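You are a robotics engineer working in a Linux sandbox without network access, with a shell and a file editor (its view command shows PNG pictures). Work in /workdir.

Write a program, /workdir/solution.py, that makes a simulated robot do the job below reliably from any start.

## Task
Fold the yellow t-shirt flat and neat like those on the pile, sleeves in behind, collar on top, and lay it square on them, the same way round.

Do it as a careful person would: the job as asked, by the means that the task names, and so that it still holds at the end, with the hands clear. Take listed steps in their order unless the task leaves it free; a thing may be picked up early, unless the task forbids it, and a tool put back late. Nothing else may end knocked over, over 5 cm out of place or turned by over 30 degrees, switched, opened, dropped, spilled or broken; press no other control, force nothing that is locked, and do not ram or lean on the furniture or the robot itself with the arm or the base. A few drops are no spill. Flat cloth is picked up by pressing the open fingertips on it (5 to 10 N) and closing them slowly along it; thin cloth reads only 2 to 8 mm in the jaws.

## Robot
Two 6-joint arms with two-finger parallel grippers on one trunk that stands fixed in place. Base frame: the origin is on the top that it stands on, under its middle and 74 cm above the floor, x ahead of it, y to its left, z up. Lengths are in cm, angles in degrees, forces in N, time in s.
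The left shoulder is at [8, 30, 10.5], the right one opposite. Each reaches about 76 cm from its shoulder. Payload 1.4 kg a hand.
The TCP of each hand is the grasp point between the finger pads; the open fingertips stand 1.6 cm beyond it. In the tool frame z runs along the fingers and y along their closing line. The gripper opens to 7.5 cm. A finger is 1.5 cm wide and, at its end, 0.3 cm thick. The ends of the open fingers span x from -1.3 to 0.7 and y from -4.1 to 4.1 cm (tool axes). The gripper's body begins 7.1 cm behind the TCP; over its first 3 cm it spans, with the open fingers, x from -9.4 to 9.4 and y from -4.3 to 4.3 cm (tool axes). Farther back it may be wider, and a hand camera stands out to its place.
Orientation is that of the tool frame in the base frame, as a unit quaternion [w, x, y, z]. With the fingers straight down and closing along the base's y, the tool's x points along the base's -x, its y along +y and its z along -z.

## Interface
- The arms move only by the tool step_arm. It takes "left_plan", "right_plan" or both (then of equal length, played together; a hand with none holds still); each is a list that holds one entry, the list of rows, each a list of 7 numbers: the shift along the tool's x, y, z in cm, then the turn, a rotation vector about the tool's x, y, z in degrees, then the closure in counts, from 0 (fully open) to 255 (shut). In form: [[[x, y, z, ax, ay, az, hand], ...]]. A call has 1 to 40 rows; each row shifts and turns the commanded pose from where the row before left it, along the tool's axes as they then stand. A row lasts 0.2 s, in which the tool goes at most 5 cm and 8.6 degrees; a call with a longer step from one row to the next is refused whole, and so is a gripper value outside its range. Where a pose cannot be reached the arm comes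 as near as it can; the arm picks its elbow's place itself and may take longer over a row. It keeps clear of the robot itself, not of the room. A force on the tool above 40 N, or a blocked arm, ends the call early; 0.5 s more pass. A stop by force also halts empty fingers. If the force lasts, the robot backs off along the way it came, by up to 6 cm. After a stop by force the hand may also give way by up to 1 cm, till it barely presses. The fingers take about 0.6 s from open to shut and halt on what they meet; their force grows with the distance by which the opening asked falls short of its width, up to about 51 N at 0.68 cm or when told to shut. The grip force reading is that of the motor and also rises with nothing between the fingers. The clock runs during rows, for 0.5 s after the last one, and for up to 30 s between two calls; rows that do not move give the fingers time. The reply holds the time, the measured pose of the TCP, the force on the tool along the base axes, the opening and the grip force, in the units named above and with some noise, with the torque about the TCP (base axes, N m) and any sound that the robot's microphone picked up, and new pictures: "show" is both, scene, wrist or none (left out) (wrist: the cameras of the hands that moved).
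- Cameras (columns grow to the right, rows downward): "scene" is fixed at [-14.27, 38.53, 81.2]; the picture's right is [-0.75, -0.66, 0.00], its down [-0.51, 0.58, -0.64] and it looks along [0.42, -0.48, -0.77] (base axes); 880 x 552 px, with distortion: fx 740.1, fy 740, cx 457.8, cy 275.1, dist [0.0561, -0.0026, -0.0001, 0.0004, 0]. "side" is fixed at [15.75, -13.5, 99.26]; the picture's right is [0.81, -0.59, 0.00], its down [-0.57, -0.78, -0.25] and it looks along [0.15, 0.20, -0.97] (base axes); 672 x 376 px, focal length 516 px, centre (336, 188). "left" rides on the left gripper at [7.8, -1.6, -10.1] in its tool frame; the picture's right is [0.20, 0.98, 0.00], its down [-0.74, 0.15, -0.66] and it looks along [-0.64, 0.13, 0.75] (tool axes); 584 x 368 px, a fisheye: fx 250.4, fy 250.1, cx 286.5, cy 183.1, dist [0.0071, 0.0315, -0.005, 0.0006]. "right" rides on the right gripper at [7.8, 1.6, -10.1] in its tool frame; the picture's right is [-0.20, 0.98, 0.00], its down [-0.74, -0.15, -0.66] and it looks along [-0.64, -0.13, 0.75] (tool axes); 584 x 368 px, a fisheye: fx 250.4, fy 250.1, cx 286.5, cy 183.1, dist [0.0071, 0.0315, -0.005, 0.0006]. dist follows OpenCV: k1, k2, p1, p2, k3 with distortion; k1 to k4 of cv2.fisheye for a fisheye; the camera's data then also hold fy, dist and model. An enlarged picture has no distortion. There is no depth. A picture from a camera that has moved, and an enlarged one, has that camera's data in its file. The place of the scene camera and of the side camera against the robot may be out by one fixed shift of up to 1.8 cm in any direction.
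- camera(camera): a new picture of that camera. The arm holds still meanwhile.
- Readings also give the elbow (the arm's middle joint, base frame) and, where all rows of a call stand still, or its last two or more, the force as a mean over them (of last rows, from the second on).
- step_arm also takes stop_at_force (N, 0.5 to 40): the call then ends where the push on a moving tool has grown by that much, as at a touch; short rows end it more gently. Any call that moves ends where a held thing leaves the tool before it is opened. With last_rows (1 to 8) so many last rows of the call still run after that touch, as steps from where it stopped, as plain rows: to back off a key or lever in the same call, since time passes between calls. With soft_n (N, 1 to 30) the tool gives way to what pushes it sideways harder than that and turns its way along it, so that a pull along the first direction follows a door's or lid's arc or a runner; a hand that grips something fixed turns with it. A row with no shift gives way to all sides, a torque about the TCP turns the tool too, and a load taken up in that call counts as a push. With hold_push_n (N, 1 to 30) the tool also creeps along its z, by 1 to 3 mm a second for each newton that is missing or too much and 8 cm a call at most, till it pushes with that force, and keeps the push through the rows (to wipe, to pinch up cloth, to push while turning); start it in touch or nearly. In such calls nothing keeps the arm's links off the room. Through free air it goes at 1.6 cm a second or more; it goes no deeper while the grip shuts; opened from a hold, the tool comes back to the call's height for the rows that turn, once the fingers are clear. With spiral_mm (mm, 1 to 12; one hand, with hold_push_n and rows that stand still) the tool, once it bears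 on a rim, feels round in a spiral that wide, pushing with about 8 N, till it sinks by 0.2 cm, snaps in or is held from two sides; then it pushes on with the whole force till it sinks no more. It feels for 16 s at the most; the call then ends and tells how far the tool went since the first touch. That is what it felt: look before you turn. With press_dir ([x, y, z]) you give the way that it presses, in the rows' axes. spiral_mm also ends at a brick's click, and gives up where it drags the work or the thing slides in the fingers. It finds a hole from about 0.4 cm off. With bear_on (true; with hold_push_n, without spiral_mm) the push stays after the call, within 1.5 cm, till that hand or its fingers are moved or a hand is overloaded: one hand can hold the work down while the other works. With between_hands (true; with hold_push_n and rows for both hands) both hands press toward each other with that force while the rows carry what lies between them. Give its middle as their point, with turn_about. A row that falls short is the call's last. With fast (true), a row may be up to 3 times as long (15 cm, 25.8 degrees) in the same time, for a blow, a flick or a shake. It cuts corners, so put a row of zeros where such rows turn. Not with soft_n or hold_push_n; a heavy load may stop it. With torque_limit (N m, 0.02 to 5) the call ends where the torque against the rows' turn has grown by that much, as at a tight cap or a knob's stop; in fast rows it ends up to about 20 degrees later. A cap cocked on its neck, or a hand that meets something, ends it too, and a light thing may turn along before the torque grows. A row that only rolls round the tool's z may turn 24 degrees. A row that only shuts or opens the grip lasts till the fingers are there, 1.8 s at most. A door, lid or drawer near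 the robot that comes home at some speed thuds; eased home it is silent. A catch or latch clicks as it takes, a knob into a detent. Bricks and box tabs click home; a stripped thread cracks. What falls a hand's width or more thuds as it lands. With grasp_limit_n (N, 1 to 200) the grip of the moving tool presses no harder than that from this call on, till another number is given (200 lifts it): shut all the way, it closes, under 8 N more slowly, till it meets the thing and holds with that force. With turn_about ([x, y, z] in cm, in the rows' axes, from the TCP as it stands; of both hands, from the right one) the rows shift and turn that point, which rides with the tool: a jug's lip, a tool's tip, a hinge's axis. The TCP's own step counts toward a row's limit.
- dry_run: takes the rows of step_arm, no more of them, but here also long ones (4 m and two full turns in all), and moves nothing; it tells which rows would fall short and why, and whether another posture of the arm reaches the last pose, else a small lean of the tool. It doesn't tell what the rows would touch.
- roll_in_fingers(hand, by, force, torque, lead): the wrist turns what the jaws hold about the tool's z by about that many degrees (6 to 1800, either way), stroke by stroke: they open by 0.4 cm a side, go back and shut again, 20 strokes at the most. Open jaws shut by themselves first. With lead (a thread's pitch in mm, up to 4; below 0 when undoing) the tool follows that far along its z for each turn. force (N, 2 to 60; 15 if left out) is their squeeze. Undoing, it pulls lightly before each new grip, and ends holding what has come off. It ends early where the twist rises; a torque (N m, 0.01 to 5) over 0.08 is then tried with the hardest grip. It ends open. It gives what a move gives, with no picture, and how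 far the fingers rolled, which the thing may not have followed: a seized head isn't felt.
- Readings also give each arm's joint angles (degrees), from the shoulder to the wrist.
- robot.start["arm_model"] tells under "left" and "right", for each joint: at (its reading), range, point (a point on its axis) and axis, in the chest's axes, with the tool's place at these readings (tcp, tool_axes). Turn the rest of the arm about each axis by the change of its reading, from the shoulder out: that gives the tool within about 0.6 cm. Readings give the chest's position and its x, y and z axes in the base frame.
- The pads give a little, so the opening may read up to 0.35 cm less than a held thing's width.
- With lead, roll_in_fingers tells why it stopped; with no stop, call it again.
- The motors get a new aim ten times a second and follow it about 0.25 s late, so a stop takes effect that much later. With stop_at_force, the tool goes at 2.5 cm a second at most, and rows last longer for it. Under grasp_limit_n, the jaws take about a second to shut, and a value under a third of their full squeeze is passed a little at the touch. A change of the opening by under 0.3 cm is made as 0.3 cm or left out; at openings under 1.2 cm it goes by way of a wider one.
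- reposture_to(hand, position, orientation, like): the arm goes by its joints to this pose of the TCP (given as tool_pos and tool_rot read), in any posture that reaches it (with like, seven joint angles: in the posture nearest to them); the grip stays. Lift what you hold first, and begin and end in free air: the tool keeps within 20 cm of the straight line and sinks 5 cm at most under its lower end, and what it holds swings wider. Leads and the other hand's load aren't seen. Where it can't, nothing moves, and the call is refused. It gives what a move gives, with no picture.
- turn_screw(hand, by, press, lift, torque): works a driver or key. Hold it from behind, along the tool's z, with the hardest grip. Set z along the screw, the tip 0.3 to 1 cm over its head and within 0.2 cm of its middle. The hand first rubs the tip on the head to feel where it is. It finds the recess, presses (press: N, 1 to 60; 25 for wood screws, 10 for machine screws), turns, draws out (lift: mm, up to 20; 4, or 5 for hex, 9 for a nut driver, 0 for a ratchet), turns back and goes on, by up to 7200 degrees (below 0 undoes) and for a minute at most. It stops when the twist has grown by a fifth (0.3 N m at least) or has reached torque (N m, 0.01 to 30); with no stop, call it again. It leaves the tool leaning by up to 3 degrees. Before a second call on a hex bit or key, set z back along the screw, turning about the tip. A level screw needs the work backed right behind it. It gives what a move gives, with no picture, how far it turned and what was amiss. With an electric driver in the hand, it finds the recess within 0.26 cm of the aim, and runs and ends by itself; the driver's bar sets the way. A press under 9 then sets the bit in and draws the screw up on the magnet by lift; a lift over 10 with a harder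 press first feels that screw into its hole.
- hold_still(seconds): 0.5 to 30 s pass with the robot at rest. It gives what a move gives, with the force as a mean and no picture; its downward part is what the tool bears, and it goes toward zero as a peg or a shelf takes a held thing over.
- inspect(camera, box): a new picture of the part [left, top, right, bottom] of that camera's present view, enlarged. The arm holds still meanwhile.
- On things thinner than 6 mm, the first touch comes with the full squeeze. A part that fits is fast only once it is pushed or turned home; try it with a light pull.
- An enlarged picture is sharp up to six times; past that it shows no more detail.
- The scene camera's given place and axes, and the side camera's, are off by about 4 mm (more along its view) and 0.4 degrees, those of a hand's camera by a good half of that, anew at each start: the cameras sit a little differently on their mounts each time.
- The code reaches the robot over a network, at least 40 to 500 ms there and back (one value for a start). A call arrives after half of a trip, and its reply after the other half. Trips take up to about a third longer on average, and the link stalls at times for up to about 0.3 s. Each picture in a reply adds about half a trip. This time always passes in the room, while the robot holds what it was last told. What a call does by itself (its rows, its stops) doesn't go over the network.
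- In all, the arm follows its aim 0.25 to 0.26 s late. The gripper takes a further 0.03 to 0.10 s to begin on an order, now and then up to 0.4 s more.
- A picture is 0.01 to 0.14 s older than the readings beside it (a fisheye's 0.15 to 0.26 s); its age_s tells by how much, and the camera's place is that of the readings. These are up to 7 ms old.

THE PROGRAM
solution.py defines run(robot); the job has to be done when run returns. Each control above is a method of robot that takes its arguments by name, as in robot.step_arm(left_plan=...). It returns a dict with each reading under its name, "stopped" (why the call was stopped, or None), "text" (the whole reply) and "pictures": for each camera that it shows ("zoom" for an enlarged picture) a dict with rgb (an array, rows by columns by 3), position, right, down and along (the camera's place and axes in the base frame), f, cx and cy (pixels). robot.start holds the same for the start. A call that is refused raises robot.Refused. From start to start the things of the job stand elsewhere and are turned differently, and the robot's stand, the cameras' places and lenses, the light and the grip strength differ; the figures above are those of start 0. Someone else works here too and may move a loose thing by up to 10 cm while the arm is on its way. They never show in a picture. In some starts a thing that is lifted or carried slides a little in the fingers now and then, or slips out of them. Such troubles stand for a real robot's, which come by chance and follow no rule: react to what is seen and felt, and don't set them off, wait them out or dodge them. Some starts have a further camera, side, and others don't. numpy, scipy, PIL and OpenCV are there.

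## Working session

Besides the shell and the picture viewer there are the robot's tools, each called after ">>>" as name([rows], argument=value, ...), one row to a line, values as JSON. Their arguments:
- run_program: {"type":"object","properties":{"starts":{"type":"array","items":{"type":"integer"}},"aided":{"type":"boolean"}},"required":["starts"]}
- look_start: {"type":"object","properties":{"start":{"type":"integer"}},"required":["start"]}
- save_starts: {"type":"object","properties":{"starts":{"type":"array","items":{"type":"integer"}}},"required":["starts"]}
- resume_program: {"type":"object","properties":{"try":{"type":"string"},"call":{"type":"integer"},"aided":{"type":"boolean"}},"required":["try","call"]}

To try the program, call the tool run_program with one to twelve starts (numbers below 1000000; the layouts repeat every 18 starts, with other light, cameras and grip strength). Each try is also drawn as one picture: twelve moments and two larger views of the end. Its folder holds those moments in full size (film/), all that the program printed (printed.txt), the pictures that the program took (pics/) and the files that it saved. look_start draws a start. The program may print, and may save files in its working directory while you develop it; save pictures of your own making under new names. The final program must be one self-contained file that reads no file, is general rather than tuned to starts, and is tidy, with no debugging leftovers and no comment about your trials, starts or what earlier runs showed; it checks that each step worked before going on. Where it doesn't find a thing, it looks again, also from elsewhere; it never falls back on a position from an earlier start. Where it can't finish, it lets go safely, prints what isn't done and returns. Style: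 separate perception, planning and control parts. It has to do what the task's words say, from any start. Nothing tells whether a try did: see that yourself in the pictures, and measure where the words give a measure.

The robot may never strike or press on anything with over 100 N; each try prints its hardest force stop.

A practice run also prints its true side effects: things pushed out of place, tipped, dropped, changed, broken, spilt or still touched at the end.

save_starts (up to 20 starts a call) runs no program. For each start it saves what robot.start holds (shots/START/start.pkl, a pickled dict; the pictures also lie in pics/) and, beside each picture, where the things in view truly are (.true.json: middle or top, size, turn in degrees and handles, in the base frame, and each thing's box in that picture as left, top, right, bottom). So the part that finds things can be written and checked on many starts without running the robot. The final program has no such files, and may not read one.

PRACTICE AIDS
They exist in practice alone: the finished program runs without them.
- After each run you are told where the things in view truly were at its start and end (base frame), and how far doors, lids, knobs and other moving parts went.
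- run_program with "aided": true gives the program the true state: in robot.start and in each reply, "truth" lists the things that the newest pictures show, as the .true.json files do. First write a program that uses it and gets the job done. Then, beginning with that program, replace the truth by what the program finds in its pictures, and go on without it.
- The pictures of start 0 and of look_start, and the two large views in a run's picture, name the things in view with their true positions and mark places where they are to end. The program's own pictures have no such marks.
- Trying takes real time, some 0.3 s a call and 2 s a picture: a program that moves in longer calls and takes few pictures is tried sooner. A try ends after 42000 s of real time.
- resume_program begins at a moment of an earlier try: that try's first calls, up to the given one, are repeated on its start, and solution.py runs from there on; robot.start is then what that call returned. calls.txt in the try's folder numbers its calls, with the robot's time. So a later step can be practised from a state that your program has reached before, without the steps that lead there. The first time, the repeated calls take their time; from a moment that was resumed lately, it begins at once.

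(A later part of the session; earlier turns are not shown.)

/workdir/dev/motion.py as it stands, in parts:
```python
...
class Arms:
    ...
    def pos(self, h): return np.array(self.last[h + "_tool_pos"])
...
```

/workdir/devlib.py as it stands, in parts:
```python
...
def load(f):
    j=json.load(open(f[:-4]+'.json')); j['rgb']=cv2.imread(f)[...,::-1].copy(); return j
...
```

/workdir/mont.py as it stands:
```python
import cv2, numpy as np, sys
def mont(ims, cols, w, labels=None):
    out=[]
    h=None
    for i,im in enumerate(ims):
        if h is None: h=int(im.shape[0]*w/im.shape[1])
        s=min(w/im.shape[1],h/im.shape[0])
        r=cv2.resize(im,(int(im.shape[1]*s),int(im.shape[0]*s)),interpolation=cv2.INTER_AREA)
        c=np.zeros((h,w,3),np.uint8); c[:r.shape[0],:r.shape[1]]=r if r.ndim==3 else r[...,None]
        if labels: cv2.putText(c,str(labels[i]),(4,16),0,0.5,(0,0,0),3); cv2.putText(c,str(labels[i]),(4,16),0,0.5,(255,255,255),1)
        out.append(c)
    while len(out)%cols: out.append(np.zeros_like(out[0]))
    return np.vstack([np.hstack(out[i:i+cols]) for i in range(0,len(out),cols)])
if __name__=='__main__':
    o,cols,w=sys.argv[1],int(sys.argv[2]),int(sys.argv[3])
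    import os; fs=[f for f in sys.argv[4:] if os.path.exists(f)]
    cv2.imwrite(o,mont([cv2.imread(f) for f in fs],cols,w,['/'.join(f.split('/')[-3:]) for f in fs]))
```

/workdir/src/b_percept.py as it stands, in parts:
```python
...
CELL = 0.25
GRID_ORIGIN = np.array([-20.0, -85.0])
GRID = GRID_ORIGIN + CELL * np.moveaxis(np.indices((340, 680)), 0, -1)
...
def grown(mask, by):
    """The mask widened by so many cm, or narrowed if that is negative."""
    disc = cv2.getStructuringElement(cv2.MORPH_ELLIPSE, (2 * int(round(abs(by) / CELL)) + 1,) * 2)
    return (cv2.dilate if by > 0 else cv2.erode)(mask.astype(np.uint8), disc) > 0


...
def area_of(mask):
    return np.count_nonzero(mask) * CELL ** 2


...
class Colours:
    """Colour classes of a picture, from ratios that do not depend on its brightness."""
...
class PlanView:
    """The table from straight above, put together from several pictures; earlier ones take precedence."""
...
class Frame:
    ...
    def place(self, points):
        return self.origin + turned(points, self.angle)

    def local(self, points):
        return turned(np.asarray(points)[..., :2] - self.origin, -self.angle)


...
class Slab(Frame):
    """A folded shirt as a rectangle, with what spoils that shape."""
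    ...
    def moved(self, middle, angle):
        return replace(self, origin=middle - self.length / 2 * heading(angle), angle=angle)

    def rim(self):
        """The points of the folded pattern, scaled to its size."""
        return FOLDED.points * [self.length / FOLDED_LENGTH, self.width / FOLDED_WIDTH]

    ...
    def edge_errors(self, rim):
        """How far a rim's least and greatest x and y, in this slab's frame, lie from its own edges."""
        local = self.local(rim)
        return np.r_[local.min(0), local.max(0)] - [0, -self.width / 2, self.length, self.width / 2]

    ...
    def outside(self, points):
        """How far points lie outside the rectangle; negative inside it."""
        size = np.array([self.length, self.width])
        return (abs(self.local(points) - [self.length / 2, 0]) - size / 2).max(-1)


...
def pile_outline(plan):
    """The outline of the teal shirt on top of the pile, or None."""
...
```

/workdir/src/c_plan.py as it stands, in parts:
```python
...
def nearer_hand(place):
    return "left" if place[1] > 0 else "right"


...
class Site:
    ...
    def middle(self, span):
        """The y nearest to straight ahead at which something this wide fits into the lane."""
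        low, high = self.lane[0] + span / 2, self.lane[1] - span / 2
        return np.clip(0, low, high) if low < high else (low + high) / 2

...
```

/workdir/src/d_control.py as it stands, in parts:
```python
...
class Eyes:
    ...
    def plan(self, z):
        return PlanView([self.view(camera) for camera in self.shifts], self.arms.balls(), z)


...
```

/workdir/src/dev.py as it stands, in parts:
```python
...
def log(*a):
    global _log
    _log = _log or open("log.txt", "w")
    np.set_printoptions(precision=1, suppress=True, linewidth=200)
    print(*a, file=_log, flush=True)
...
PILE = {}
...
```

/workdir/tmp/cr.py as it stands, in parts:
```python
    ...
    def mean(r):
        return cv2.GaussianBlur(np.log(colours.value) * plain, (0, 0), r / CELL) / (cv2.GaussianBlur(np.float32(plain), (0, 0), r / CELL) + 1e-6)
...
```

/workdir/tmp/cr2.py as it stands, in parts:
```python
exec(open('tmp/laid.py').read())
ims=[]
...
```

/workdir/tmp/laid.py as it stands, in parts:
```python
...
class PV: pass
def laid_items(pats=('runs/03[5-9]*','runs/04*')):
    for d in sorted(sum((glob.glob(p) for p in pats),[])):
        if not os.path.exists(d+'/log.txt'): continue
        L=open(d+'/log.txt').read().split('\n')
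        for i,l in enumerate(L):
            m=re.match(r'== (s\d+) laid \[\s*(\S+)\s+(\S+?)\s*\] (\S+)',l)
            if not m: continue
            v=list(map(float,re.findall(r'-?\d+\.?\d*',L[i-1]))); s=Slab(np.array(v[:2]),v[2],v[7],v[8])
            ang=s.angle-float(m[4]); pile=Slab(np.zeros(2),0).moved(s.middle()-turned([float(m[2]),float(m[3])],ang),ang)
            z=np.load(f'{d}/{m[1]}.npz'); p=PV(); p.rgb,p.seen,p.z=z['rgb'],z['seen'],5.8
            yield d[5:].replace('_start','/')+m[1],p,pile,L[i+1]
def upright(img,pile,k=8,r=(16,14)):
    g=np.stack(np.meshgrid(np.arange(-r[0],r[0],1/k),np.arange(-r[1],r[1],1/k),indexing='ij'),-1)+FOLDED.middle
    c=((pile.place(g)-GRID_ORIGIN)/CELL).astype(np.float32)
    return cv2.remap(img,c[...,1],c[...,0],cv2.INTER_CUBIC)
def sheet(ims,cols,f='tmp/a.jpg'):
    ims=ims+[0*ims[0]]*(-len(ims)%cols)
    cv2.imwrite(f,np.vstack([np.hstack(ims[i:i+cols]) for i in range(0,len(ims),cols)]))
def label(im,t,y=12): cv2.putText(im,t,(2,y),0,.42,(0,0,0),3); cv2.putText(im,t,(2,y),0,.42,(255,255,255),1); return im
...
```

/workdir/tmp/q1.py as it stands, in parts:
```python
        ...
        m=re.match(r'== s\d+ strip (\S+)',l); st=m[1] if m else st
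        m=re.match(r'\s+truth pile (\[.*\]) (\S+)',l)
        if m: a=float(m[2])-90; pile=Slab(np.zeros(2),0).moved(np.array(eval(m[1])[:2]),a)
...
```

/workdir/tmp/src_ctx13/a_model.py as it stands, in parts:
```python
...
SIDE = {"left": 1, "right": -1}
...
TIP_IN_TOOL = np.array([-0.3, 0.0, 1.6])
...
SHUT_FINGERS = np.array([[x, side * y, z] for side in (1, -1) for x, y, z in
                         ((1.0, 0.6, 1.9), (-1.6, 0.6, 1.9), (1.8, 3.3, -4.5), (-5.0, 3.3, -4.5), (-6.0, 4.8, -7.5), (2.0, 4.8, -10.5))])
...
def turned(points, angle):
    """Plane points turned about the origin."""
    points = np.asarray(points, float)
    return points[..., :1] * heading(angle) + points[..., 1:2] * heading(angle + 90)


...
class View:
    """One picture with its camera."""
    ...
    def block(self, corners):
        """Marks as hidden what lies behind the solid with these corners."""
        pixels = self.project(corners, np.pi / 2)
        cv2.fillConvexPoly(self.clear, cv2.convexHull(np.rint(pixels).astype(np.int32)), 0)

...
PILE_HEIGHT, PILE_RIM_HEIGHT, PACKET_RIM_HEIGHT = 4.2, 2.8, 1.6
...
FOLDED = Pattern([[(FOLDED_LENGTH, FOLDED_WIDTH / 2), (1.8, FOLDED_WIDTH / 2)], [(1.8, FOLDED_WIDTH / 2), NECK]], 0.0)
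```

```bash
cd /workdir && for s in 104 102 106 93 92 115; do echo "## $s"; grep -E "truth pile|== s.* pile|correction|== s.* (packet|strip)|STEP (smooth|check_p)|NOTE edges" runs/041_start$s/log.txt | cut -c1-170 | head -16; done
```

```text
## 104
      truth pile [21.2, 49.9, 3.1] 103.0
== s01 pile 49 0.58 [ 1.3 -2.5] -1.4 []
== s02 pile [ 0.1 -0.5] 3.4 []
== s03 pile [-0.  -0.8] 4.4 []
NOTE correction [1.7 1.3 2.3 1.1 0.  1.8]
== s12 strip []
== s13 strip []
STEP check_packet 188.3
== s15 packet []
== s16 pile 51 0.70 [ 1.7 -2.8] 2.5 []
== s17 pile [ 0.2 -0.6] 3.5 []
== s18 pile [ 0.2 -0.6] 3.6 []
NOTE correction [ 3.3 -0.5  0.6 -2.2 -1.   0.8]
      truth pile [20.4, 52.1, 3.1] 102.0
STEP smooth 258.0
NOTE edges [-0.2 -1.9  0.4  0. ] pile [np.float64(10.53662425616598), np.float64(46.04318153190738), np.float64(16.620648656633882)]
## 102
      truth pile [17.7, 57.3, 3.1] 99.0
== s01 pile 56 0.82 [0.2 1.2] 3.2 []
== s02 pile [-0.6  1.1] 2.5 []
NOTE correction [-2.7 -0.1  0.  -0.3  1.4  1.8]
== s12 strip []
== s13 strip []
STEP check_packet 158.3
== s15 packet []
== s16 pile 56 0.83 [0.1 1.2] 3.0 []
== s17 pile [-0.7  1.1] 2.2 []
NOTE correction [-2.6 -0.  -0.3 -0.3  1.2  1.7]
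STEP smooth 215.7
NOTE edges [-0.1 -0.1  0.7  2.3] pile [np.float64(5.635432438192781), np.float64(56.063921811494), np.float64(11.157637173352661)]
NOTE edges [0.3 0.1 0.8 2.2] pile [np.float64(5.635432438192781), np.float64(56.063921811494), np.float64(11.157637173352661)]
NOTE edges [0.5 1.7 0.5 3.1] pile [np.float64(5.635432438192781), np.float64(56.063921811494), np.float64(11.157637173352661)]
      truth pile [17.6, 57.3, 3.1] 99.0
## 106
      truth pile [28.2, 37.3, 3.1] 85.0
== s01 pile 52 0.69 [1.7 1.3] -2.0 []
== s02 pile [0.9 0.5] -2.8 []
NOTE correction [-0.8  3.5  0.6  2.7 -0.6  1. ]
== s16 strip []
== s17 strip []
STEP check_packet 218.7
== s19 packet []
== s20 pile 52 0.69 [2.  1.2] -2.1 []
== s21 pile [1.  0.5] -2.8 []
NOTE correction [-1.2  4.   0.8  3.1 -0.2  0.9]
STEP smooth 277.1
NOTE edges [-0.7 -2.1  0.9  1.8] pile [np.float64(17.874259187331845), np.float64(39.29911878622568), np.float64(352.2398543169341)]
NOTE edges [ 0.2 -2.2  1.2  1.8] pile [np.float64(17.874259187331845), np.float64(39.29911878622568), np.float64(352.2398543169341)]
NOTE edges [ 0.7 -1.9  1.4  1.9] pile [np.float64(17.874259187331845), np.float64(39.29911878622568), np.float64(352.2398543169341)]
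STEP check_pile 308.4
## 93
      truth pile [25.7, 53.1, 3.1] 115.0
== s01 pile 56 0.85 [ 1.1 -1.4] 2.8 []
== s02 pile [-0.1  0.9] 4.9 []
== s03 pile [-0.   0.8] 5.3 []
NOTE correction [ 3.1 -3.6  3.5 -4.9 -1.3 -0.4]
== s17 strip []
== s18 strip []
STEP check_packet 250.2
== s20 packet []
== s21 pile 56 0.84 [ 1.1 -1.3] 2.5 []
== s22 pile [-0.1  0.9] 4.8 []
== s23 pile [-0.   0.8] 5.4 []
NOTE correction [ 3.2 -4.2  4.2 -5.3 -1.6 -0.5]
      truth pile [25.5, 53.5, 3.1] 115.0
STEP smooth 315.4
NOTE edges [-1.6 -1.2 -0.7  1.8] pile [np.float64(15.501637711313105), np.float64(47.98625541149166), np.float64(30.444264327595118)]
## 92
      truth pile [22.6, 55.8, 3.1] 79.0
== s01 pile 54 0.79 [-0.1  0.9] 0.6 []
== s02 pile [-0.3  0.6] 0.5 []
NOTE correction [-3.3 -5.6 -0.  -4.1  1.9  0.3]
== s13 strip []
== s14 strip []
STEP check_packet 192.1
== s16 packet []
== s17 pile 50 0.71 [-0.1  1. ] 1.8 []
== s18 pile 50 0.74 [-0.1  1. ] 0.7 []
== s19 pile [-0.2  0.6] 0.8 []
NOTE correction [-4.6 -8.2  0.1 -5.9  2.7  0.6]
      truth pile [22.8, 56.8, 3.1] 78.0
STEP smooth 251.1
NOTE edges [-1.7 -0.3 -1.1  1.4] pile [np.float64(11.23533510235389), np.float64(58.462845005164006), np.float64(-10.23991146350934)]
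NOTE edges [-1.7 -0.3 -0.9  1.4] pile [np.float64(11.23533510235389), np.float64(58.462845005164006), np.float64(-10.23991146350934)]
## 115
      truth pile [14.0, 50.5, 3.1] 65.0
== s01 pile 49 0.67 [1.2 1.4] 2.4 []
== s02 pile 55 0.78 [0.9 1.7] 3.2 []
== s03 pile [-0.3  1.5] 3.0 []
NOTE correction [-0.6  3.8  1.   2.3  0.4  0.6]
== s15 strip []
== s16 strip []
STEP check_packet 195.8
== s18 packet []
== s19 pile 52 0.73 [1. 1.] 3.4 []
== s20 pile [-0.2  1.4] 2.9 []
NOTE correction [ 1.2  2.9  0.4  1.9 -0.4  0.4]
      truth pile [13.9, 50.6, 3.1] 64.0
STEP smooth 266.1
NOTE edges [-0.4 -2.8  2.6  2.3] pile [np.float64(3.7812426532907466), np.float64(56.22051035063289), np.float64(337.8965113178926)]
NOTE edges [ 0.6 -2.7  2.9  2.6] pile [np.float64(3.7812426532907466), np.float64(56.22051035063289), np.float64(337.8965113178926)]
```

```bash
cd /workdir && for r in 041_start104 041_start92; do echo "#### $r"; sed -n '/NOTE z0/,/ON PILE/p' runs/$r/log.txt | cut -c1-200 | grep -v picture | head -22; grep "NOTE turnover" runs/$r/log.txt; grep "slab.*packet" runs/$r/log.txt;  grep "NOTE berth" runs/$r/log.txt; done; for d in runs/040* runs/041* runs/039*; do echo $d $(grep "truth pile" $d/log.txt | tr -d '\n' | sed 's/ *truth pile/ |/g'); done; python mont.py tmp/a.jpg 3 584 runs/041_start104/h0[1-4].jpg runs/041_start104/s21.jpg runs/041_start104/s18.jpg
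```

```text
#### 041_start104
NOTE z0 0.7835550004364091
t=247.2 rows 16 sim 4.1 real 38 
    left aim [28.5 24.8  2.  11.7 -1.4 45.8  0. ] err [-0.   0.5  0.5] w 0.79 F [-1.2, 3.1, 0.5]
      truth [[18.7, 31.5, 1.6], [20.8, 23.9, 1.1], [25.7, 32.4, 1.0], [27.7, 25.1, 1.1]] neck [18.8, 26.5, 0.2] open 0.26 top 5.9
== h 2 shut tip [28.5 25.3  2.5] 0.79
t=250.7 rows 9 sim 3.5 real 92 
    left aim [24.4 36.6 11.2 17.1 11.  -1.9  0. ] err [-0.1  0.6 -0.6] w 0.77 F [-0.5, -0.1, -3.1]
      truth [[17.7, 33.2, 1.4], [16.8, 35.4, 8.7], [24.7, 34.9, 2.4], [23.5, 37.2, 9.3]] neck [16.5, 33.5, 5.0] open 0.11 top 16.0
      truth [[17.7, 33.2, 1.4], [16.9, 35.0, 8.7], [24.6, 34.8, 2.3], [23.6, 36.7, 9.4]] neck [16.5, 33.3, 4.9] open 0.11 top 16.0
== h 3 stands tip [24.3 37.2 10.6] 0.77
t=254.4 rows 11 sim 3.7 real 106 
    left aim [ 19.6  53.1   6.7  19.3  18.5 -25.4   0. ] err [ 0.4 -0.6  0.3] w 0.76 F [0.4, -4.5, -0.5]
      truth pile [20.4, 52.1, 3.1] 102.0
      truth [[15.1, 40.6, 4.4], [12.0, 50.9, 4.7], [20.4, 45.2, 4.8], [18.8, 52.1, 5.4]] neck [12.3, 46.0, 4.3] open 0.23 top 12.8
      truth [[15.1, 40.6, 4.4], [12.0, 50.9, 4.7], [20.4, 45.2, 4.9], [18.8, 52.1, 5.4]] neck [12.3, 46.0, 4.3] open 0.23 top 12.8
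== h 4 down tip [19.9 52.5  7. ] 0.76
t=258.0 rows 10 sim 3.6 real 76 
    left aim [15.5 61.2 13.  17.1 11.  -1.9  3. ] err [ 0.  -0.4 -0.5] w 2.98 F [-0.3, 0.3, 0.5]
      truth [[15.0, 40.5, 4.3], [11.8, 51.1, 4.8], [20.5, 45.0, 4.9], [18.8, 51.9, 5.4]] neck [12.2, 45.8, 4.3] open 0.27 top 9.9
STEP smooth 258.0
t=260.6 rows 8 sim 2.6 real 2 
    left aim [ 21.7  47.   29.7 111.2  45.   15.    0. ] err [0.  0.5 0.1] w 0.0 F [0.5, 0.3, 1.5]
NOTE turnover (1, 45, 10, np.float64(0.0))
   slab [ 35.3 -22.5] 110.2 packet 20.9x19.1 tp-1.4 sk0.1 ov0.5 f0.95 c0.4
NOTE berth [ -8.  -41.6] 93.54467656332577
NOTE berth [ -2.3 -10.8] 2.3934740933994476
NOTE berth [ 0.5 -0.8] -0.810454409515529
#### 041_start92
NOTE z0 0.31285331019063306
t=241.4 rows 16 sim 4.4 real 73 
    left aim [ 26.1  29.7   2.  -12.    9.4  44.    0. ] err [-0.1  0.3  0.1] w 0.88 F [-1.6, 3.4, -0.1]
      truth [[19.7, 39.1, 0.6], [18.4, 32.6, 0.6], [27.6, 37.6, 1.0], [24.8, 30.0, 2.8]] neck [17.8, 36.5, 0.2] open 0.25 top 6.0
== h 2 shut tip [26.  30.   2.1] 0.88
t=245.1 rows 14 sim 3.7 real 115 
    left aim [ 18.1  44.   11.2 -10.2  -0.9  -4.9   0. ] err [-0.1  1.   0. ] w 0.84 F [-1.3, -1.0, -1.5]
      truth [[9.4, 44.6, 3.8], [10.4, 45.7, 9.2], [17.4, 43.8, 3.0], [16.8, 45.1, 11.9]] neck [8.5, 45.9, 5.9] open 0.1 top 15.8
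      truth [[9.4, 44.4, 3.7], [10.4, 45.2, 9.1], [17.5, 43.6, 3.0], [16.8, 44.7, 11.9]] neck [8.4, 45.4, 5.9] open 0.11 top 15.8
== h 3 stands tip [18.  45.  11.2] 0.84
t=248.2 rows 11 sim 3.1 real 107 
    left aim [ 22.1  60.5   6.2 -10.2  -1.8  -9.8   0. ] err [-0.2 -0.7  0.5] w 0.84 F [-2.4, -4.7, -0.7]
      truth pile [22.8, 56.8, 3.1] 78.0
      truth [[12.5, 55.1, 4.9], [14.2, 60.5, 5.3], [20.4, 53.2, 5.9], [21.0, 59.9, 7.2]] neck [12.0, 57.2, 4.7] open 0.2 top 12.0
      truth [[12.5, 55.2, 4.9], [14.2, 60.5, 5.2], [20.4, 53.2, 5.9], [21.0, 59.9, 7.2]] neck [12.0, 57.2, 4.8] open 0.19 top 12.0
== h 4 down tip [22.  59.8  6.7] 0.84
t=251.1 rows 10 sim 2.9 real 65 
    left aim [ 23.7  69.4  13.  -10.2   1.8   9.8   3. ] err [ 0.1 -0.1 -0.2] w 3.01 F [1.6, 3.8, 1.6]
      truth [[12.5, 55.3, 4.9], [14.3, 62.8, 5.4], [20.4, 53.1, 5.7], [21.8, 62.2, 5.1]] neck [12.0, 57.4, 4.8] open 0.27 top 8.8
STEP smooth 251.1
t=253.8 rows 10 sim 2.7 real 2 
    left aim [ 25.6  60.9  27.6 133.1  45.   15.    0. ] err [ 0.   0.1 -0.3] w 0.0 F [0.3, 3.4, 2.6]
NOTE turnover (1, 45, 0, np.float64(9.0))
   slab [35.4 22.5] -110.0 packet 21.6x18.7 tp0.5 sk0.4 ov0.2 f0.95 c0.6
NOTE berth [  7.9 -20.2] -99.77197757378674
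NOTE berth [ 3.4 -9.1] -7.979677258649247
NOTE berth [ 0.4 -0.4] -1.770652173209271
runs/040_start72 | [24.0, 51.3, 3.1] 87.0
runs/040_start74 | [22.6, 55.8, 3.1] 79.0
runs/040_start75 | [25.7, 53.1, 3.1] 115.0 | [25.7, 53.2, 3.1] 115.0 | [25.7, 53.2, 3.1] 116.0
runs/040_start76 | [29.6, 41.6, 3.1] 61.0
runs/040_start77 | [18.0, 56.5, 3.1] 82.0
runs/040_start79 | [14.0, 50.5, 3.1] 65.0 | [14.2, 51.8, 3.1] 68.0
runs/040_start81 | [7.5, -55.1, 3.1] -85.0
runs/040_start83 | [26.5, 34.2, 3.1] 91.0 | [26.4, 34.4, 3.1] 92.0
runs/040_start84 | [17.7, 57.3, 3.1] 99.0
runs/040_start85 | [30.0, 35.5, 3.1] 110.0
runs/040_start88 | [28.2, 37.3, 3.1] 85.0
runs/040_start99 | [7.5, -55.1, 3.1] -85.0
runs/041_start102 | [17.7, 57.3, 3.1] 99.0 | [17.6, 57.3, 3.1] 99.0
runs/041_start103 | [30.0, 35.5, 3.1] 110.0
runs/041_start104 | [21.2, 49.9, 3.1] 103.0 | [20.4, 52.1, 3.1] 102.0
runs/041_start106 | [28.2, 37.3, 3.1] 85.0
runs/041_start107 | [24.7, 54.4, 3.1] 112.0
runs/041_start115 | [14.0, 50.5, 3.1] 65.0 | [13.9, 50.6, 3.1] 64.0
runs/041_start117 | [7.5, -55.1, 3.1] -85.0
runs/041_start92 | [22.6, 55.8, 3.1] 79.0 | [22.8, 56.8, 3.1] 78.0
runs/041_start93 | [25.7, 53.1, 3.1] 115.0 | [25.5, 53.5, 3.1] 115.0
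runs/041_start94 | [29.6, 41.6, 3.1] 61.0
runs/041_start95 | [18.0, 56.5, 3.1] 82.0
runs/041_start97 | [14.0, 50.5, 3.1] 65.0
runs/039_start54 | [24.0, 51.3, 3.1] 87.0
runs/039_start55 | [29.3, 37.1, 3.1] 97.0 | [29.0, 38.4, 3.1] 97.0 | [29.0, 38.5, 3.1] 97.0
runs/039_start56 | [22.6, 55.8, 3.1] 79.0
runs/039_start61 | [14.0, 50.5, 3.1] 65.0
runs/039_start63 | [7.5, -55.1, 3.1] -85.0
runs/039_start67 | [30.0, 35.5, 3.1] 110.0
```

View /workdir/tmp/a.jpg

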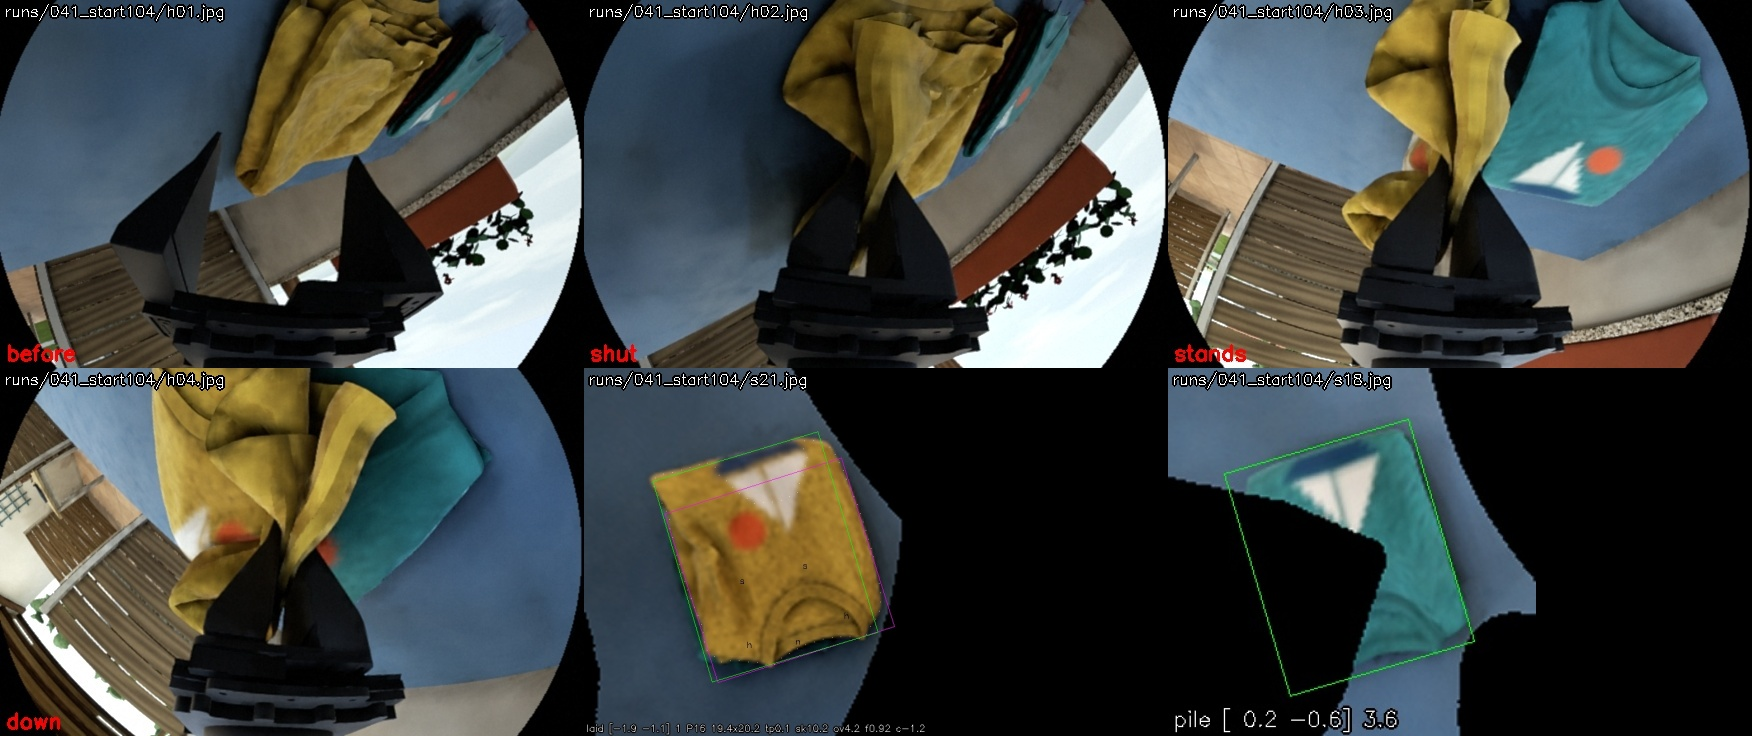

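```bash
cd /workdir && cat devlib.py; ls runs/041_start104/pics | tail -22; grep -n -B3 "== h 4 down" runs/041_start104/log.txt | cut -c1-150; cat runs/041_start104/pics/$(ls runs/041_start104/pics | grep left.json | tail -1)
```

```text
import json,cv2,pickle,glob,sys,os,time,numpy as np
for _f in sorted(glob.glob('/workdir/src/[a-d]_*.py')): exec(compile(open(_f).read(),_f,'exec'))
if os.path.exists('/workdir/src/dev.py'): exec(open('/workdir/src/dev.py').read())
from mont import mont
np.set_printoptions(precision=1,suppress=True,linewidth=200)
def load(f):
    j=json.load(open(f[:-4]+'.json')); j['rgb']=cv2.imread(f)[...,::-1].copy(); return j
def shot(s): return pickle.load(open(f'/workdir/shots/{s}/start.pkl','rb'))
def truth(i):
    T=[json.load(open(f)) for f in glob.glob(f'/workdir/shots/{i}/pics/*.true.json')]
    return [t for j in T for t in (j if isinstance(j,list) else j.get('things',j))]
def layout(i):
    st=shot(i); t=[t for t in truth(i) if 'teal' in t['name']][0]
    a=t['yaw']-90; pile=Slab(np.array(t['centre'][:2])-FOLDED_LENGTH/2*heading(a),a)
    ch={h:Chain(h,st['arm_model'][h],np.array(st['chest position'])) for h in HANDS}
    f=f'/workdir/tmp/edges{i}.json'
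    if not os.path.exists(f):
        class R: start=st
        arms=Arms(R); json.dump([float(v) for v in find_table(PlanView([View(st["pictures"][n],sh) for n,sh in Eyes(R,arms).shifts.items()],arms.balls(),0.0))],open(f,'w'))
    site=Site(json.load(open(f)),pile)
    return pile,site,Postures(ch,site)
117_left.json
117_left.png
124_left.json
124_left.png
126_left.json
126_left.png
134_left.json
134_left.png
136_left.json
136_left.png
139_left.json
139_left.png
142_left.json
142_left.png
148_left.json
148_left.png
154_left.json
154_left.png
157_left.json
157_left.png
158_left.json
158_left.png
342-      truth [[15.1, 40.6, 4.4], [12.0, 50.9, 4.7], [20.4, 45.2, 4.8], [18.8, 52.1, 5.4]] neck [12.3, 46.0, 4.3] open 0.23 top 12.8
343-      truth [[15.1, 40.6, 4.4], [12.0, 50.9, 4.7], [20.4, 45.2, 4.9], [18.8, 52.1, 5.4]] neck [12.3, 46.0, 4.3] open 0.23 top 12.8
344-      picture 44 left t=None
345:== h 4 down tip [19.9 52.5  7. ] 0.76
{"position": [17.32, 36.94, 38.54], "right": [-0.5348, -0.4195, -0.7335], "down": [-0.8161, 0.4816, 0.3195], "along": [0.2192, 0.7695, -0.5999], "f": 250.4, "cx": 286.5, "cy": 183.1, "fy": 250.1, "dist": [0.0071, 0.0315, -0.005, 0.0006], "model": "fisheye", "age_s": 0.197}
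```

```bash
cd /workdir && cat > tmp/dn.py <<'EOF'
exec(open('tmp/laid.py').read())
import ast
def down_items(pats=('runs/039*','runs/04*'),tag='down'):
    for d in sorted(sum((glob.glob(p) for p in pats),[])):
        if not os.path.exists(d+'/log.txt'): continue
        L=open(d+'/log.txt').read().split('\n'); seen=None
        for i,l in enumerate(L):
            m=re.match(r'\s+truth pile (\[.*\]) (\S+)',l)
            if m: a=float(m[2])-90; true=Slab(np.zeros(2),0).moved(np.array(eval(m[1])[:2]),a)
            m=re.match(r'== s\d+ pile \[\s*(\S+)\s+(\S+?)\s*\] (\S+)',l)
            if m: seen=true.moved(true.place(FOLDED.middle+[float(m[1]),float(m[2])]),true.angle+float(m[3])); first=true
            m=re.match(r'== h (\d+) '+tag+r' tip \[(.*)\]',l)
            if not m or seen is None: continue
            im=cv2.imread(f'{d}/h{int(m[1]):02d}.jpg').astype(int); hand=nearer_hand(true.middle())
            fs=glob.glob(f'{d}/pics/*_{hand}.png'); e=[abs(cv2.imread(f)-im).mean() for f in fs]
            if min(e)>5: print(d,'no picture'); continue
            on=[x for x in L[i:] if 'ON PILE' in x]
            T=ast.literal_eval(on[0][on[0].index('{'):]) if on else None
            yield d[5:].replace('_start','/'),load(fs[np.argmin(e)]),hand,seen,first,true,np.array(m[2].split(),float),T
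def hand_view(pic,hand,tip):
    g=SIDE[hand]; A=np.array([[.2*g,.98,0],[-.74,.15*g,-.66],[-.64,.13*g,.75]]); v=View(pic)
    R=Rotation.from_matrix(v.axes.T@A).as_matrix(); v.block(tip+(SHUT_FINGERS-TIP_IN_TOOL)@R.T); return v
if sys.argv[0].endswith('dn.py'):
  ims=[]
  for n,pic,hand,seen,first,true,tip,T in down_items():
    v=hand_view(pic,hand,tip); plan=PlanView([v],[],PILE_RIM_HEIGHT+0.5); o=pile_outline(plan)
    im=plan.rgb[...,::-1].copy(); dy=np.nan; cnt=0
    if o is not None:
        side=o.sure&(turned(o.normals,-seen.angle)[:,1]>0.9); cnt=side.sum()
        if cnt: dy=np.median(seen.local(o.rim[side])[:,1])-9.45
        for p in o.rim[side]: c=np.rint((p-GRID_ORIGIN)/CELL).astype(int); im[c[0],c[1]]=(0,0,255)
    im[abs(seen.outside(GRID))<0.13]=(255,255,255)
    cam=np.r_[seen.local(v.pos),v.pos[2]]
    print(n.ljust(8),'cam',cam,'tip y',seen.local(tip)[1].round(1),f'edge {dy:.1f} n{cnt}','edge-tip',round(dy+9.45-seen.local(tip)[1],1),'true shift',seen.local(true.middle())[1].round(1),'moved',first.local(true.middle())[1].round(1),'yellow',T and true.local(np.array(T['centre']))[1].round(1))
    ims.append(np.hstack([cv2.resize(pic['rgb'][...,::-1],(406,256)),label(upright(im,seen),f'{n} {dy:.1f}')]))
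  sheet(ims,3)
EOF
python tmp/dn.py
```

```text
039/55   cam [-0.7  8.6 10.2] tip y 4.2 edge nan n0 edge-tip nan true shift 0.5 moved 1.3 yellow -1.6
039/61   cam [ 5.2  6.1 18.9] tip y 3.6 edge nan n0 edge-tip nan true shift -1.3 moved 0.0 yellow 0.2
040/72   cam [ 3.1  5.3 18.1] tip y 4.3 edge nan n0 edge-tip nan true shift -1.7 moved -0.0 yellow 0.9
040/74   cam [ 3.2  3.5 18.7] tip y 3.1 edge nan n0 edge-tip nan true shift -1.0 moved -0.0 yellow 1.3
040/75   cam [ 0.5  8.3 13.6] tip y 3.6 edge nan n0 edge-tip nan true shift -0.9 moved 0.1 yellow 0.9
040/77   cam [ 5.2  3.7 20.1] tip y 3.4 edge nan n0 edge-tip nan true shift -1.9 moved 0.0 yellow 0.8
040/79   cam [ 3.5  5.5 17.9] tip y 3.3 edge 0.2 n23 edge-tip 6.3 true shift 0.4 moved 1.3 yellow -1.9
040/83   cam [ 1.6  9.8 14.9] tip y 3.8 edge nan n0 edge-tip nan true shift -0.3 moved 0.2 yellow 0.1
040/99   cam [17.8  5.9 19.6] tip y 3.8 edge -1.0 n22 edge-tip 4.7 true shift -0.5 moved -0.0 yellow 0.2
041/102  cam [ 2.3  4.3 18.3] tip y 3.3 edge nan n0 edge-tip nan true shift -1.1 moved -0.0 yellow 1.2
041/103  cam [-1.9 12.7 11.1] tip y 8.2 edge nan n0 edge-tip nan true shift -0.5 moved 0.0 yellow 6.5
041/104  cam [ 0.8  7.1 16.4] tip y 3.5 edge 1.4 n21 edge-tip 7.4 true shift 2.9 moved 2.3 yellow -3.2
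041/106  cam [-1.   8.8 13.4] tip y 4.5 edge nan n0 edge-tip nan true shift -0.5 moved 0.0 yellow -0.1
041/115  cam [ 2.4  6.1 17.9] tip y 4.1 edge nan n0 edge-tip nan true shift -1.4 moved 0.0 yellow 0.1
041/92   cam [ 2.4  3.8 18.5] tip y 3.2 edge 0.8 n22 edge-tip 7.0 true shift 0.4 moved 1.0 yellow -0.4
041/93   cam [-0.7  8.2 13.5] tip y 3.6 edge nan n0 edge-tip nan true shift -0.4 moved 0.4 yellow -0.4
```

View /workdir/tmp/a.jpg

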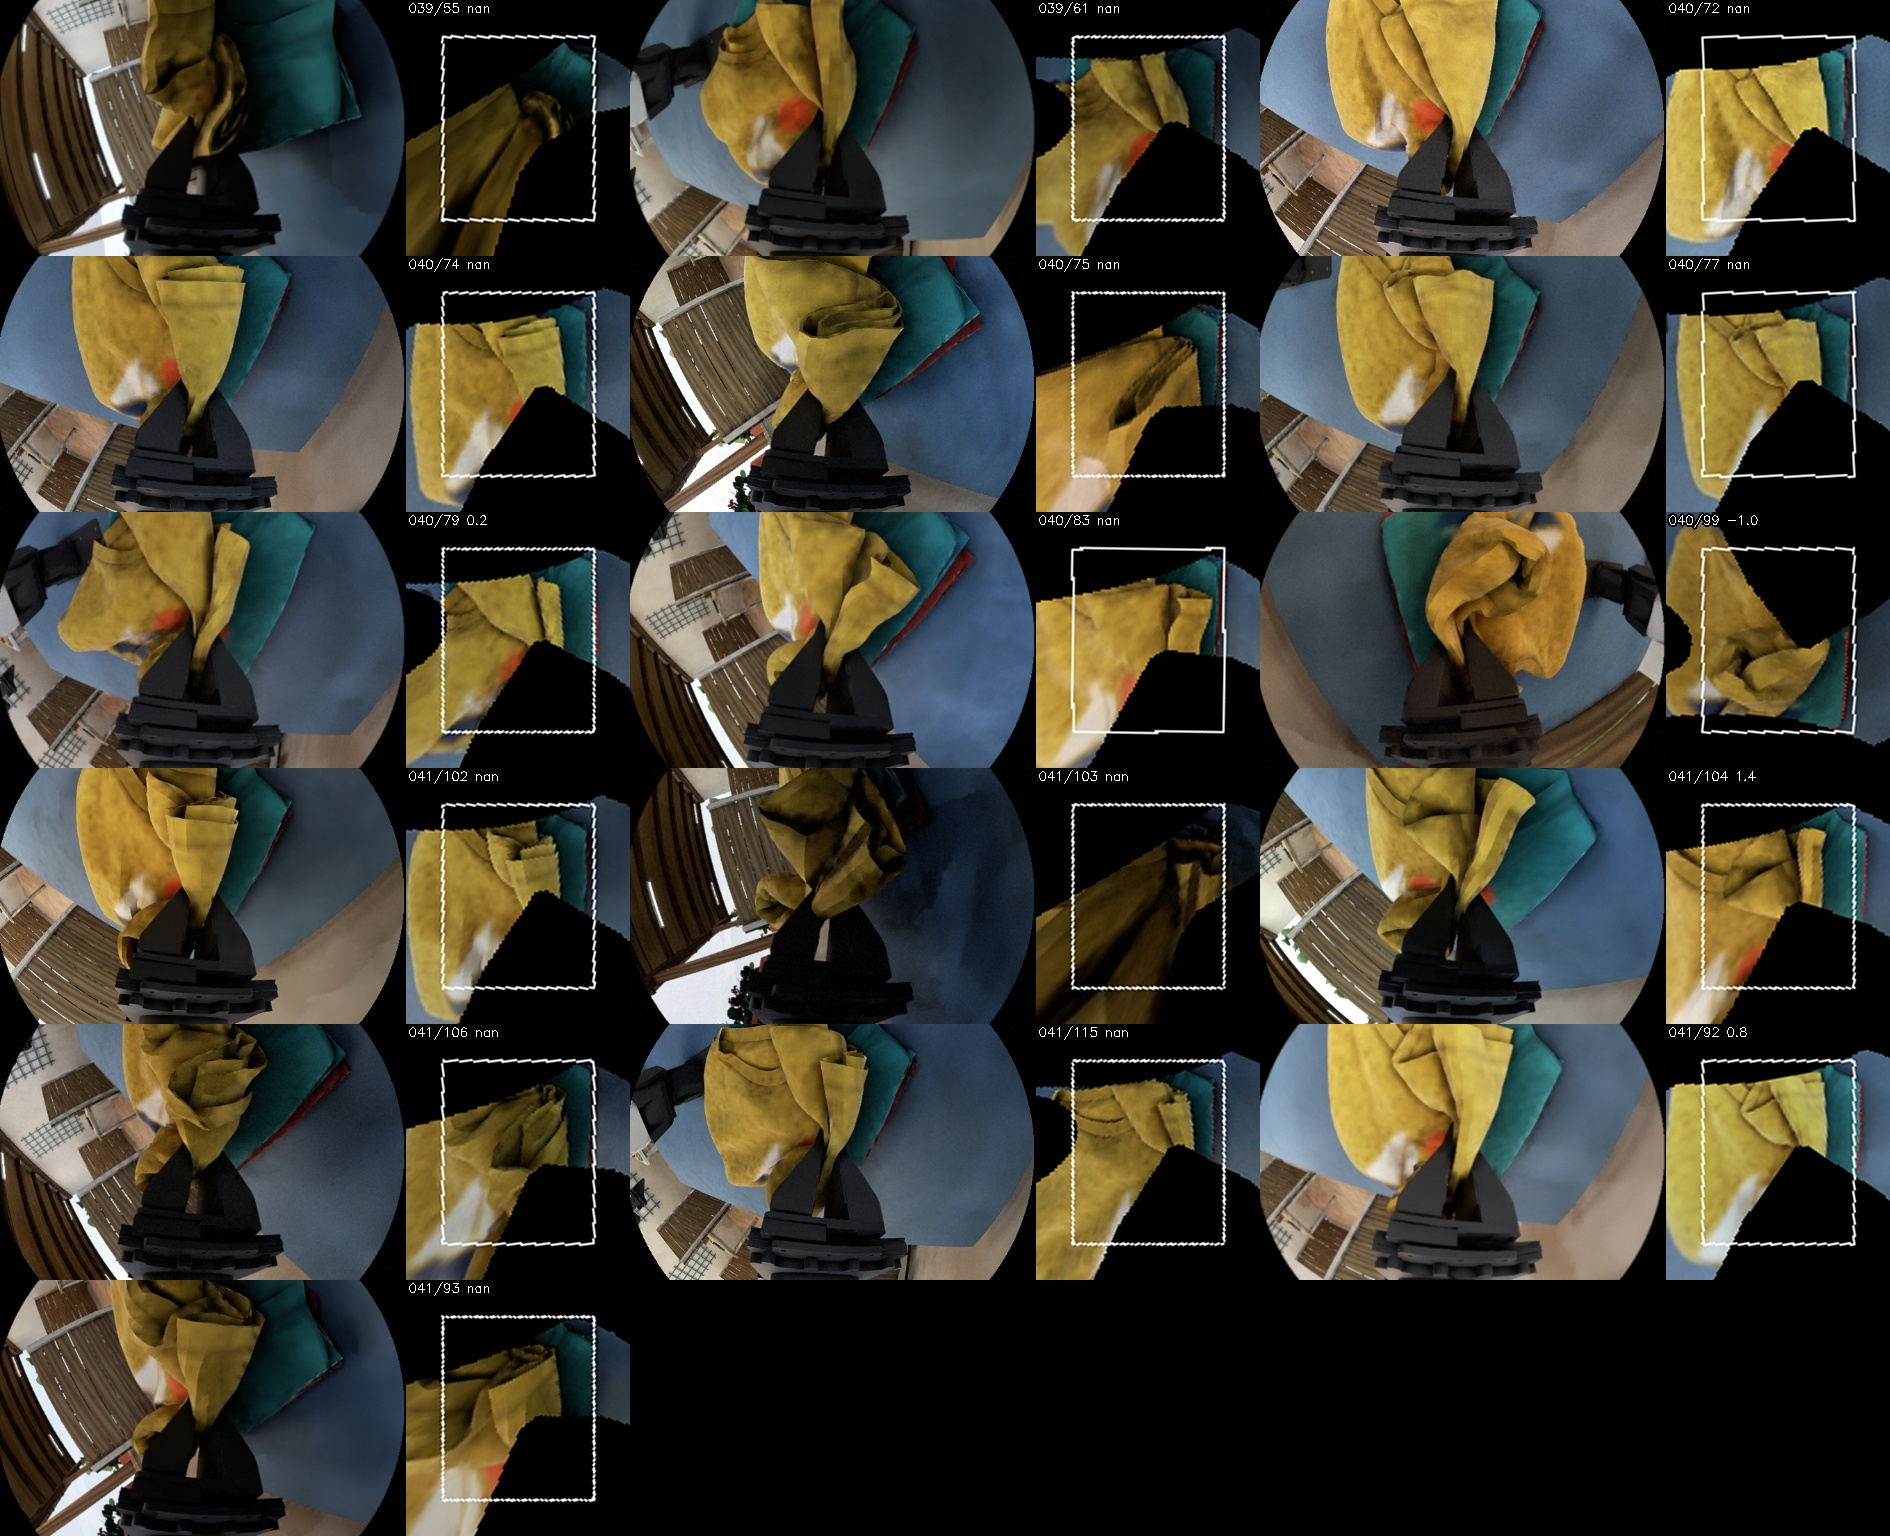

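```bash
cd /workdir && cat > tmp/dn2.py <<'EOF'
exec(open('tmp/dn.py').read())
import pickle
items=list(down_items()); rows=[]
def pile_side(plan,pile,side):
    x,y=np.moveaxis(pile.local(GRID)*[1,side]-[pile.length/2,pile.width/2],-1,0)
    teal=grown(grown(Colours(plan.rgb).teal&plan.seen,-0.25),0.25)&(abs(x)<7.5)&(abs(y)<5)
    return (np.sort(y[teal])[-20]+CELL/2,area_of(teal)) if area_of(teal)>4 else (np.nan,area_of(teal))
for n,pic,hand,seen,first,true,tip,T in items:
    v=hand_view(pic,hand,tip); dy,a=pile_side(PlanView([v],[],PILE_RIM_HEIGHT),seen,1)
    ts=seen.local(true.middle())[1]; ye=true.local(np.array(T['centre']))[1]; e=true.edge_errors(np.array(T['corners']))
    print(n.ljust(8),'tip y',seen.local(tip)[1].round(1),f'edge {dy:.1f} a{a:.0f}','edge-tip',round(dy+9.45-seen.local(tip)[1],1),'true shift',ts.round(1),'diff',round(dy-ts,1),'moved',first.local(true.middle())[1].round(1),'yellow',ye.round(1),((e[1]+e[3])/2).round(1))
    rows.append((dy,ts,ye,(e[1]+e[3])/2,seen.local(tip)[1]))
r=np.array([x for x in rows if np.isfinite(x[0]) and x[2]<5]); print(np.corrcoef(r.T).round(2).tolist()); 
for k in (2,3):
    p=np.polyfit(r[:,0],r[:,k],1); print(p.round(2).tolist(), r[:,k].std().round(2),(r[:,k]-np.polyval(p,r[:,0])).std().round(2))
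EOF
python tmp/dn2.py
```

```text
039/55   tip y 4.2 edge -0.2 a15 edge-tip 5.1 true shift 0.5 diff -0.7 moved 1.3 yellow -1.6 -1.2
039/61   tip y 3.6 edge -1.3 a20 edge-tip 4.6 true shift -1.3 diff 0.0 moved 0.0 yellow 0.2 -0.7
040/72   tip y 4.3 edge -1.3 a19 edge-tip 3.9 true shift -1.7 diff 0.4 moved -0.0 yellow 0.9 1.1
040/74   tip y 3.1 edge -0.9 a28 edge-tip 5.4 true shift -1.0 diff 0.1 moved -0.0 yellow 1.3 1.7
040/75   tip y 3.6 edge -0.9 a23 edge-tip 4.9 true shift -0.9 diff -0.0 moved 0.1 yellow 0.9 0.7
040/77   tip y 3.4 edge -0.6 a30 edge-tip 5.4 true shift -1.9 diff 1.3 moved 0.0 yellow 0.8 0.7
040/79   tip y 3.3 edge 0.5 a44 edge-tip 6.6 true shift 0.4 diff 0.2 moved 1.3 yellow -1.9 -2.3
040/83   tip y 3.8 edge -1.0 a13 edge-tip 4.7 true shift -0.3 diff -0.7 moved 0.2 yellow 0.1 -0.3
040/99   tip y 3.8 edge -0.8 a26 edge-tip 4.8 true shift -0.5 diff -0.4 moved -0.0 yellow 0.2 0.7
041/102  tip y 3.3 edge -1.0 a25 edge-tip 5.2 true shift -1.1 diff 0.1 moved -0.0 yellow 1.2 0.8
041/103  tip y 8.2 edge nan a0 edge-tip nan true shift -0.5 diff nan moved 0.0 yellow 6.5 6.3
041/104  tip y 3.5 edge 1.5 a55 edge-tip 7.5 true shift 2.9 diff -1.4 moved 2.3 yellow -3.2 -2.9
041/106  tip y 4.5 edge -0.6 a16 edge-tip 4.3 true shift -0.5 diff -0.0 moved 0.0 yellow -0.1 0.4
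041/115  tip y 4.1 edge -1.6 a15 edge-tip 3.8 true shift -1.4 diff -0.2 moved 0.0 yellow 0.1 -0.4
041/92   tip y 3.2 edge 0.9 a41 edge-tip 7.2 true shift 0.4 diff 0.5 moved 1.0 yellow -0.4 0.4
041/93   tip y 3.6 edge -0.2 a23 edge-tip 5.6 true shift -0.4 diff 0.1 moved 0.4 yellow -0.4 -0.5
[[1.0, 0.87, -0.8, -0.62, -0.34], [0.87, 1.0, -0.9, -0.75, -0.14], [-0.8, -0.9, 1.0, 0.93, -0.02], [-0.62, -0.75, 0.93, 1.0, 0.03], [-0.34, -0.14, -0.02, 0.03, 1.0]]
[-1.15, -0.68] 1.21 0.72
[-0.89, -0.55] 1.22 0.96
```

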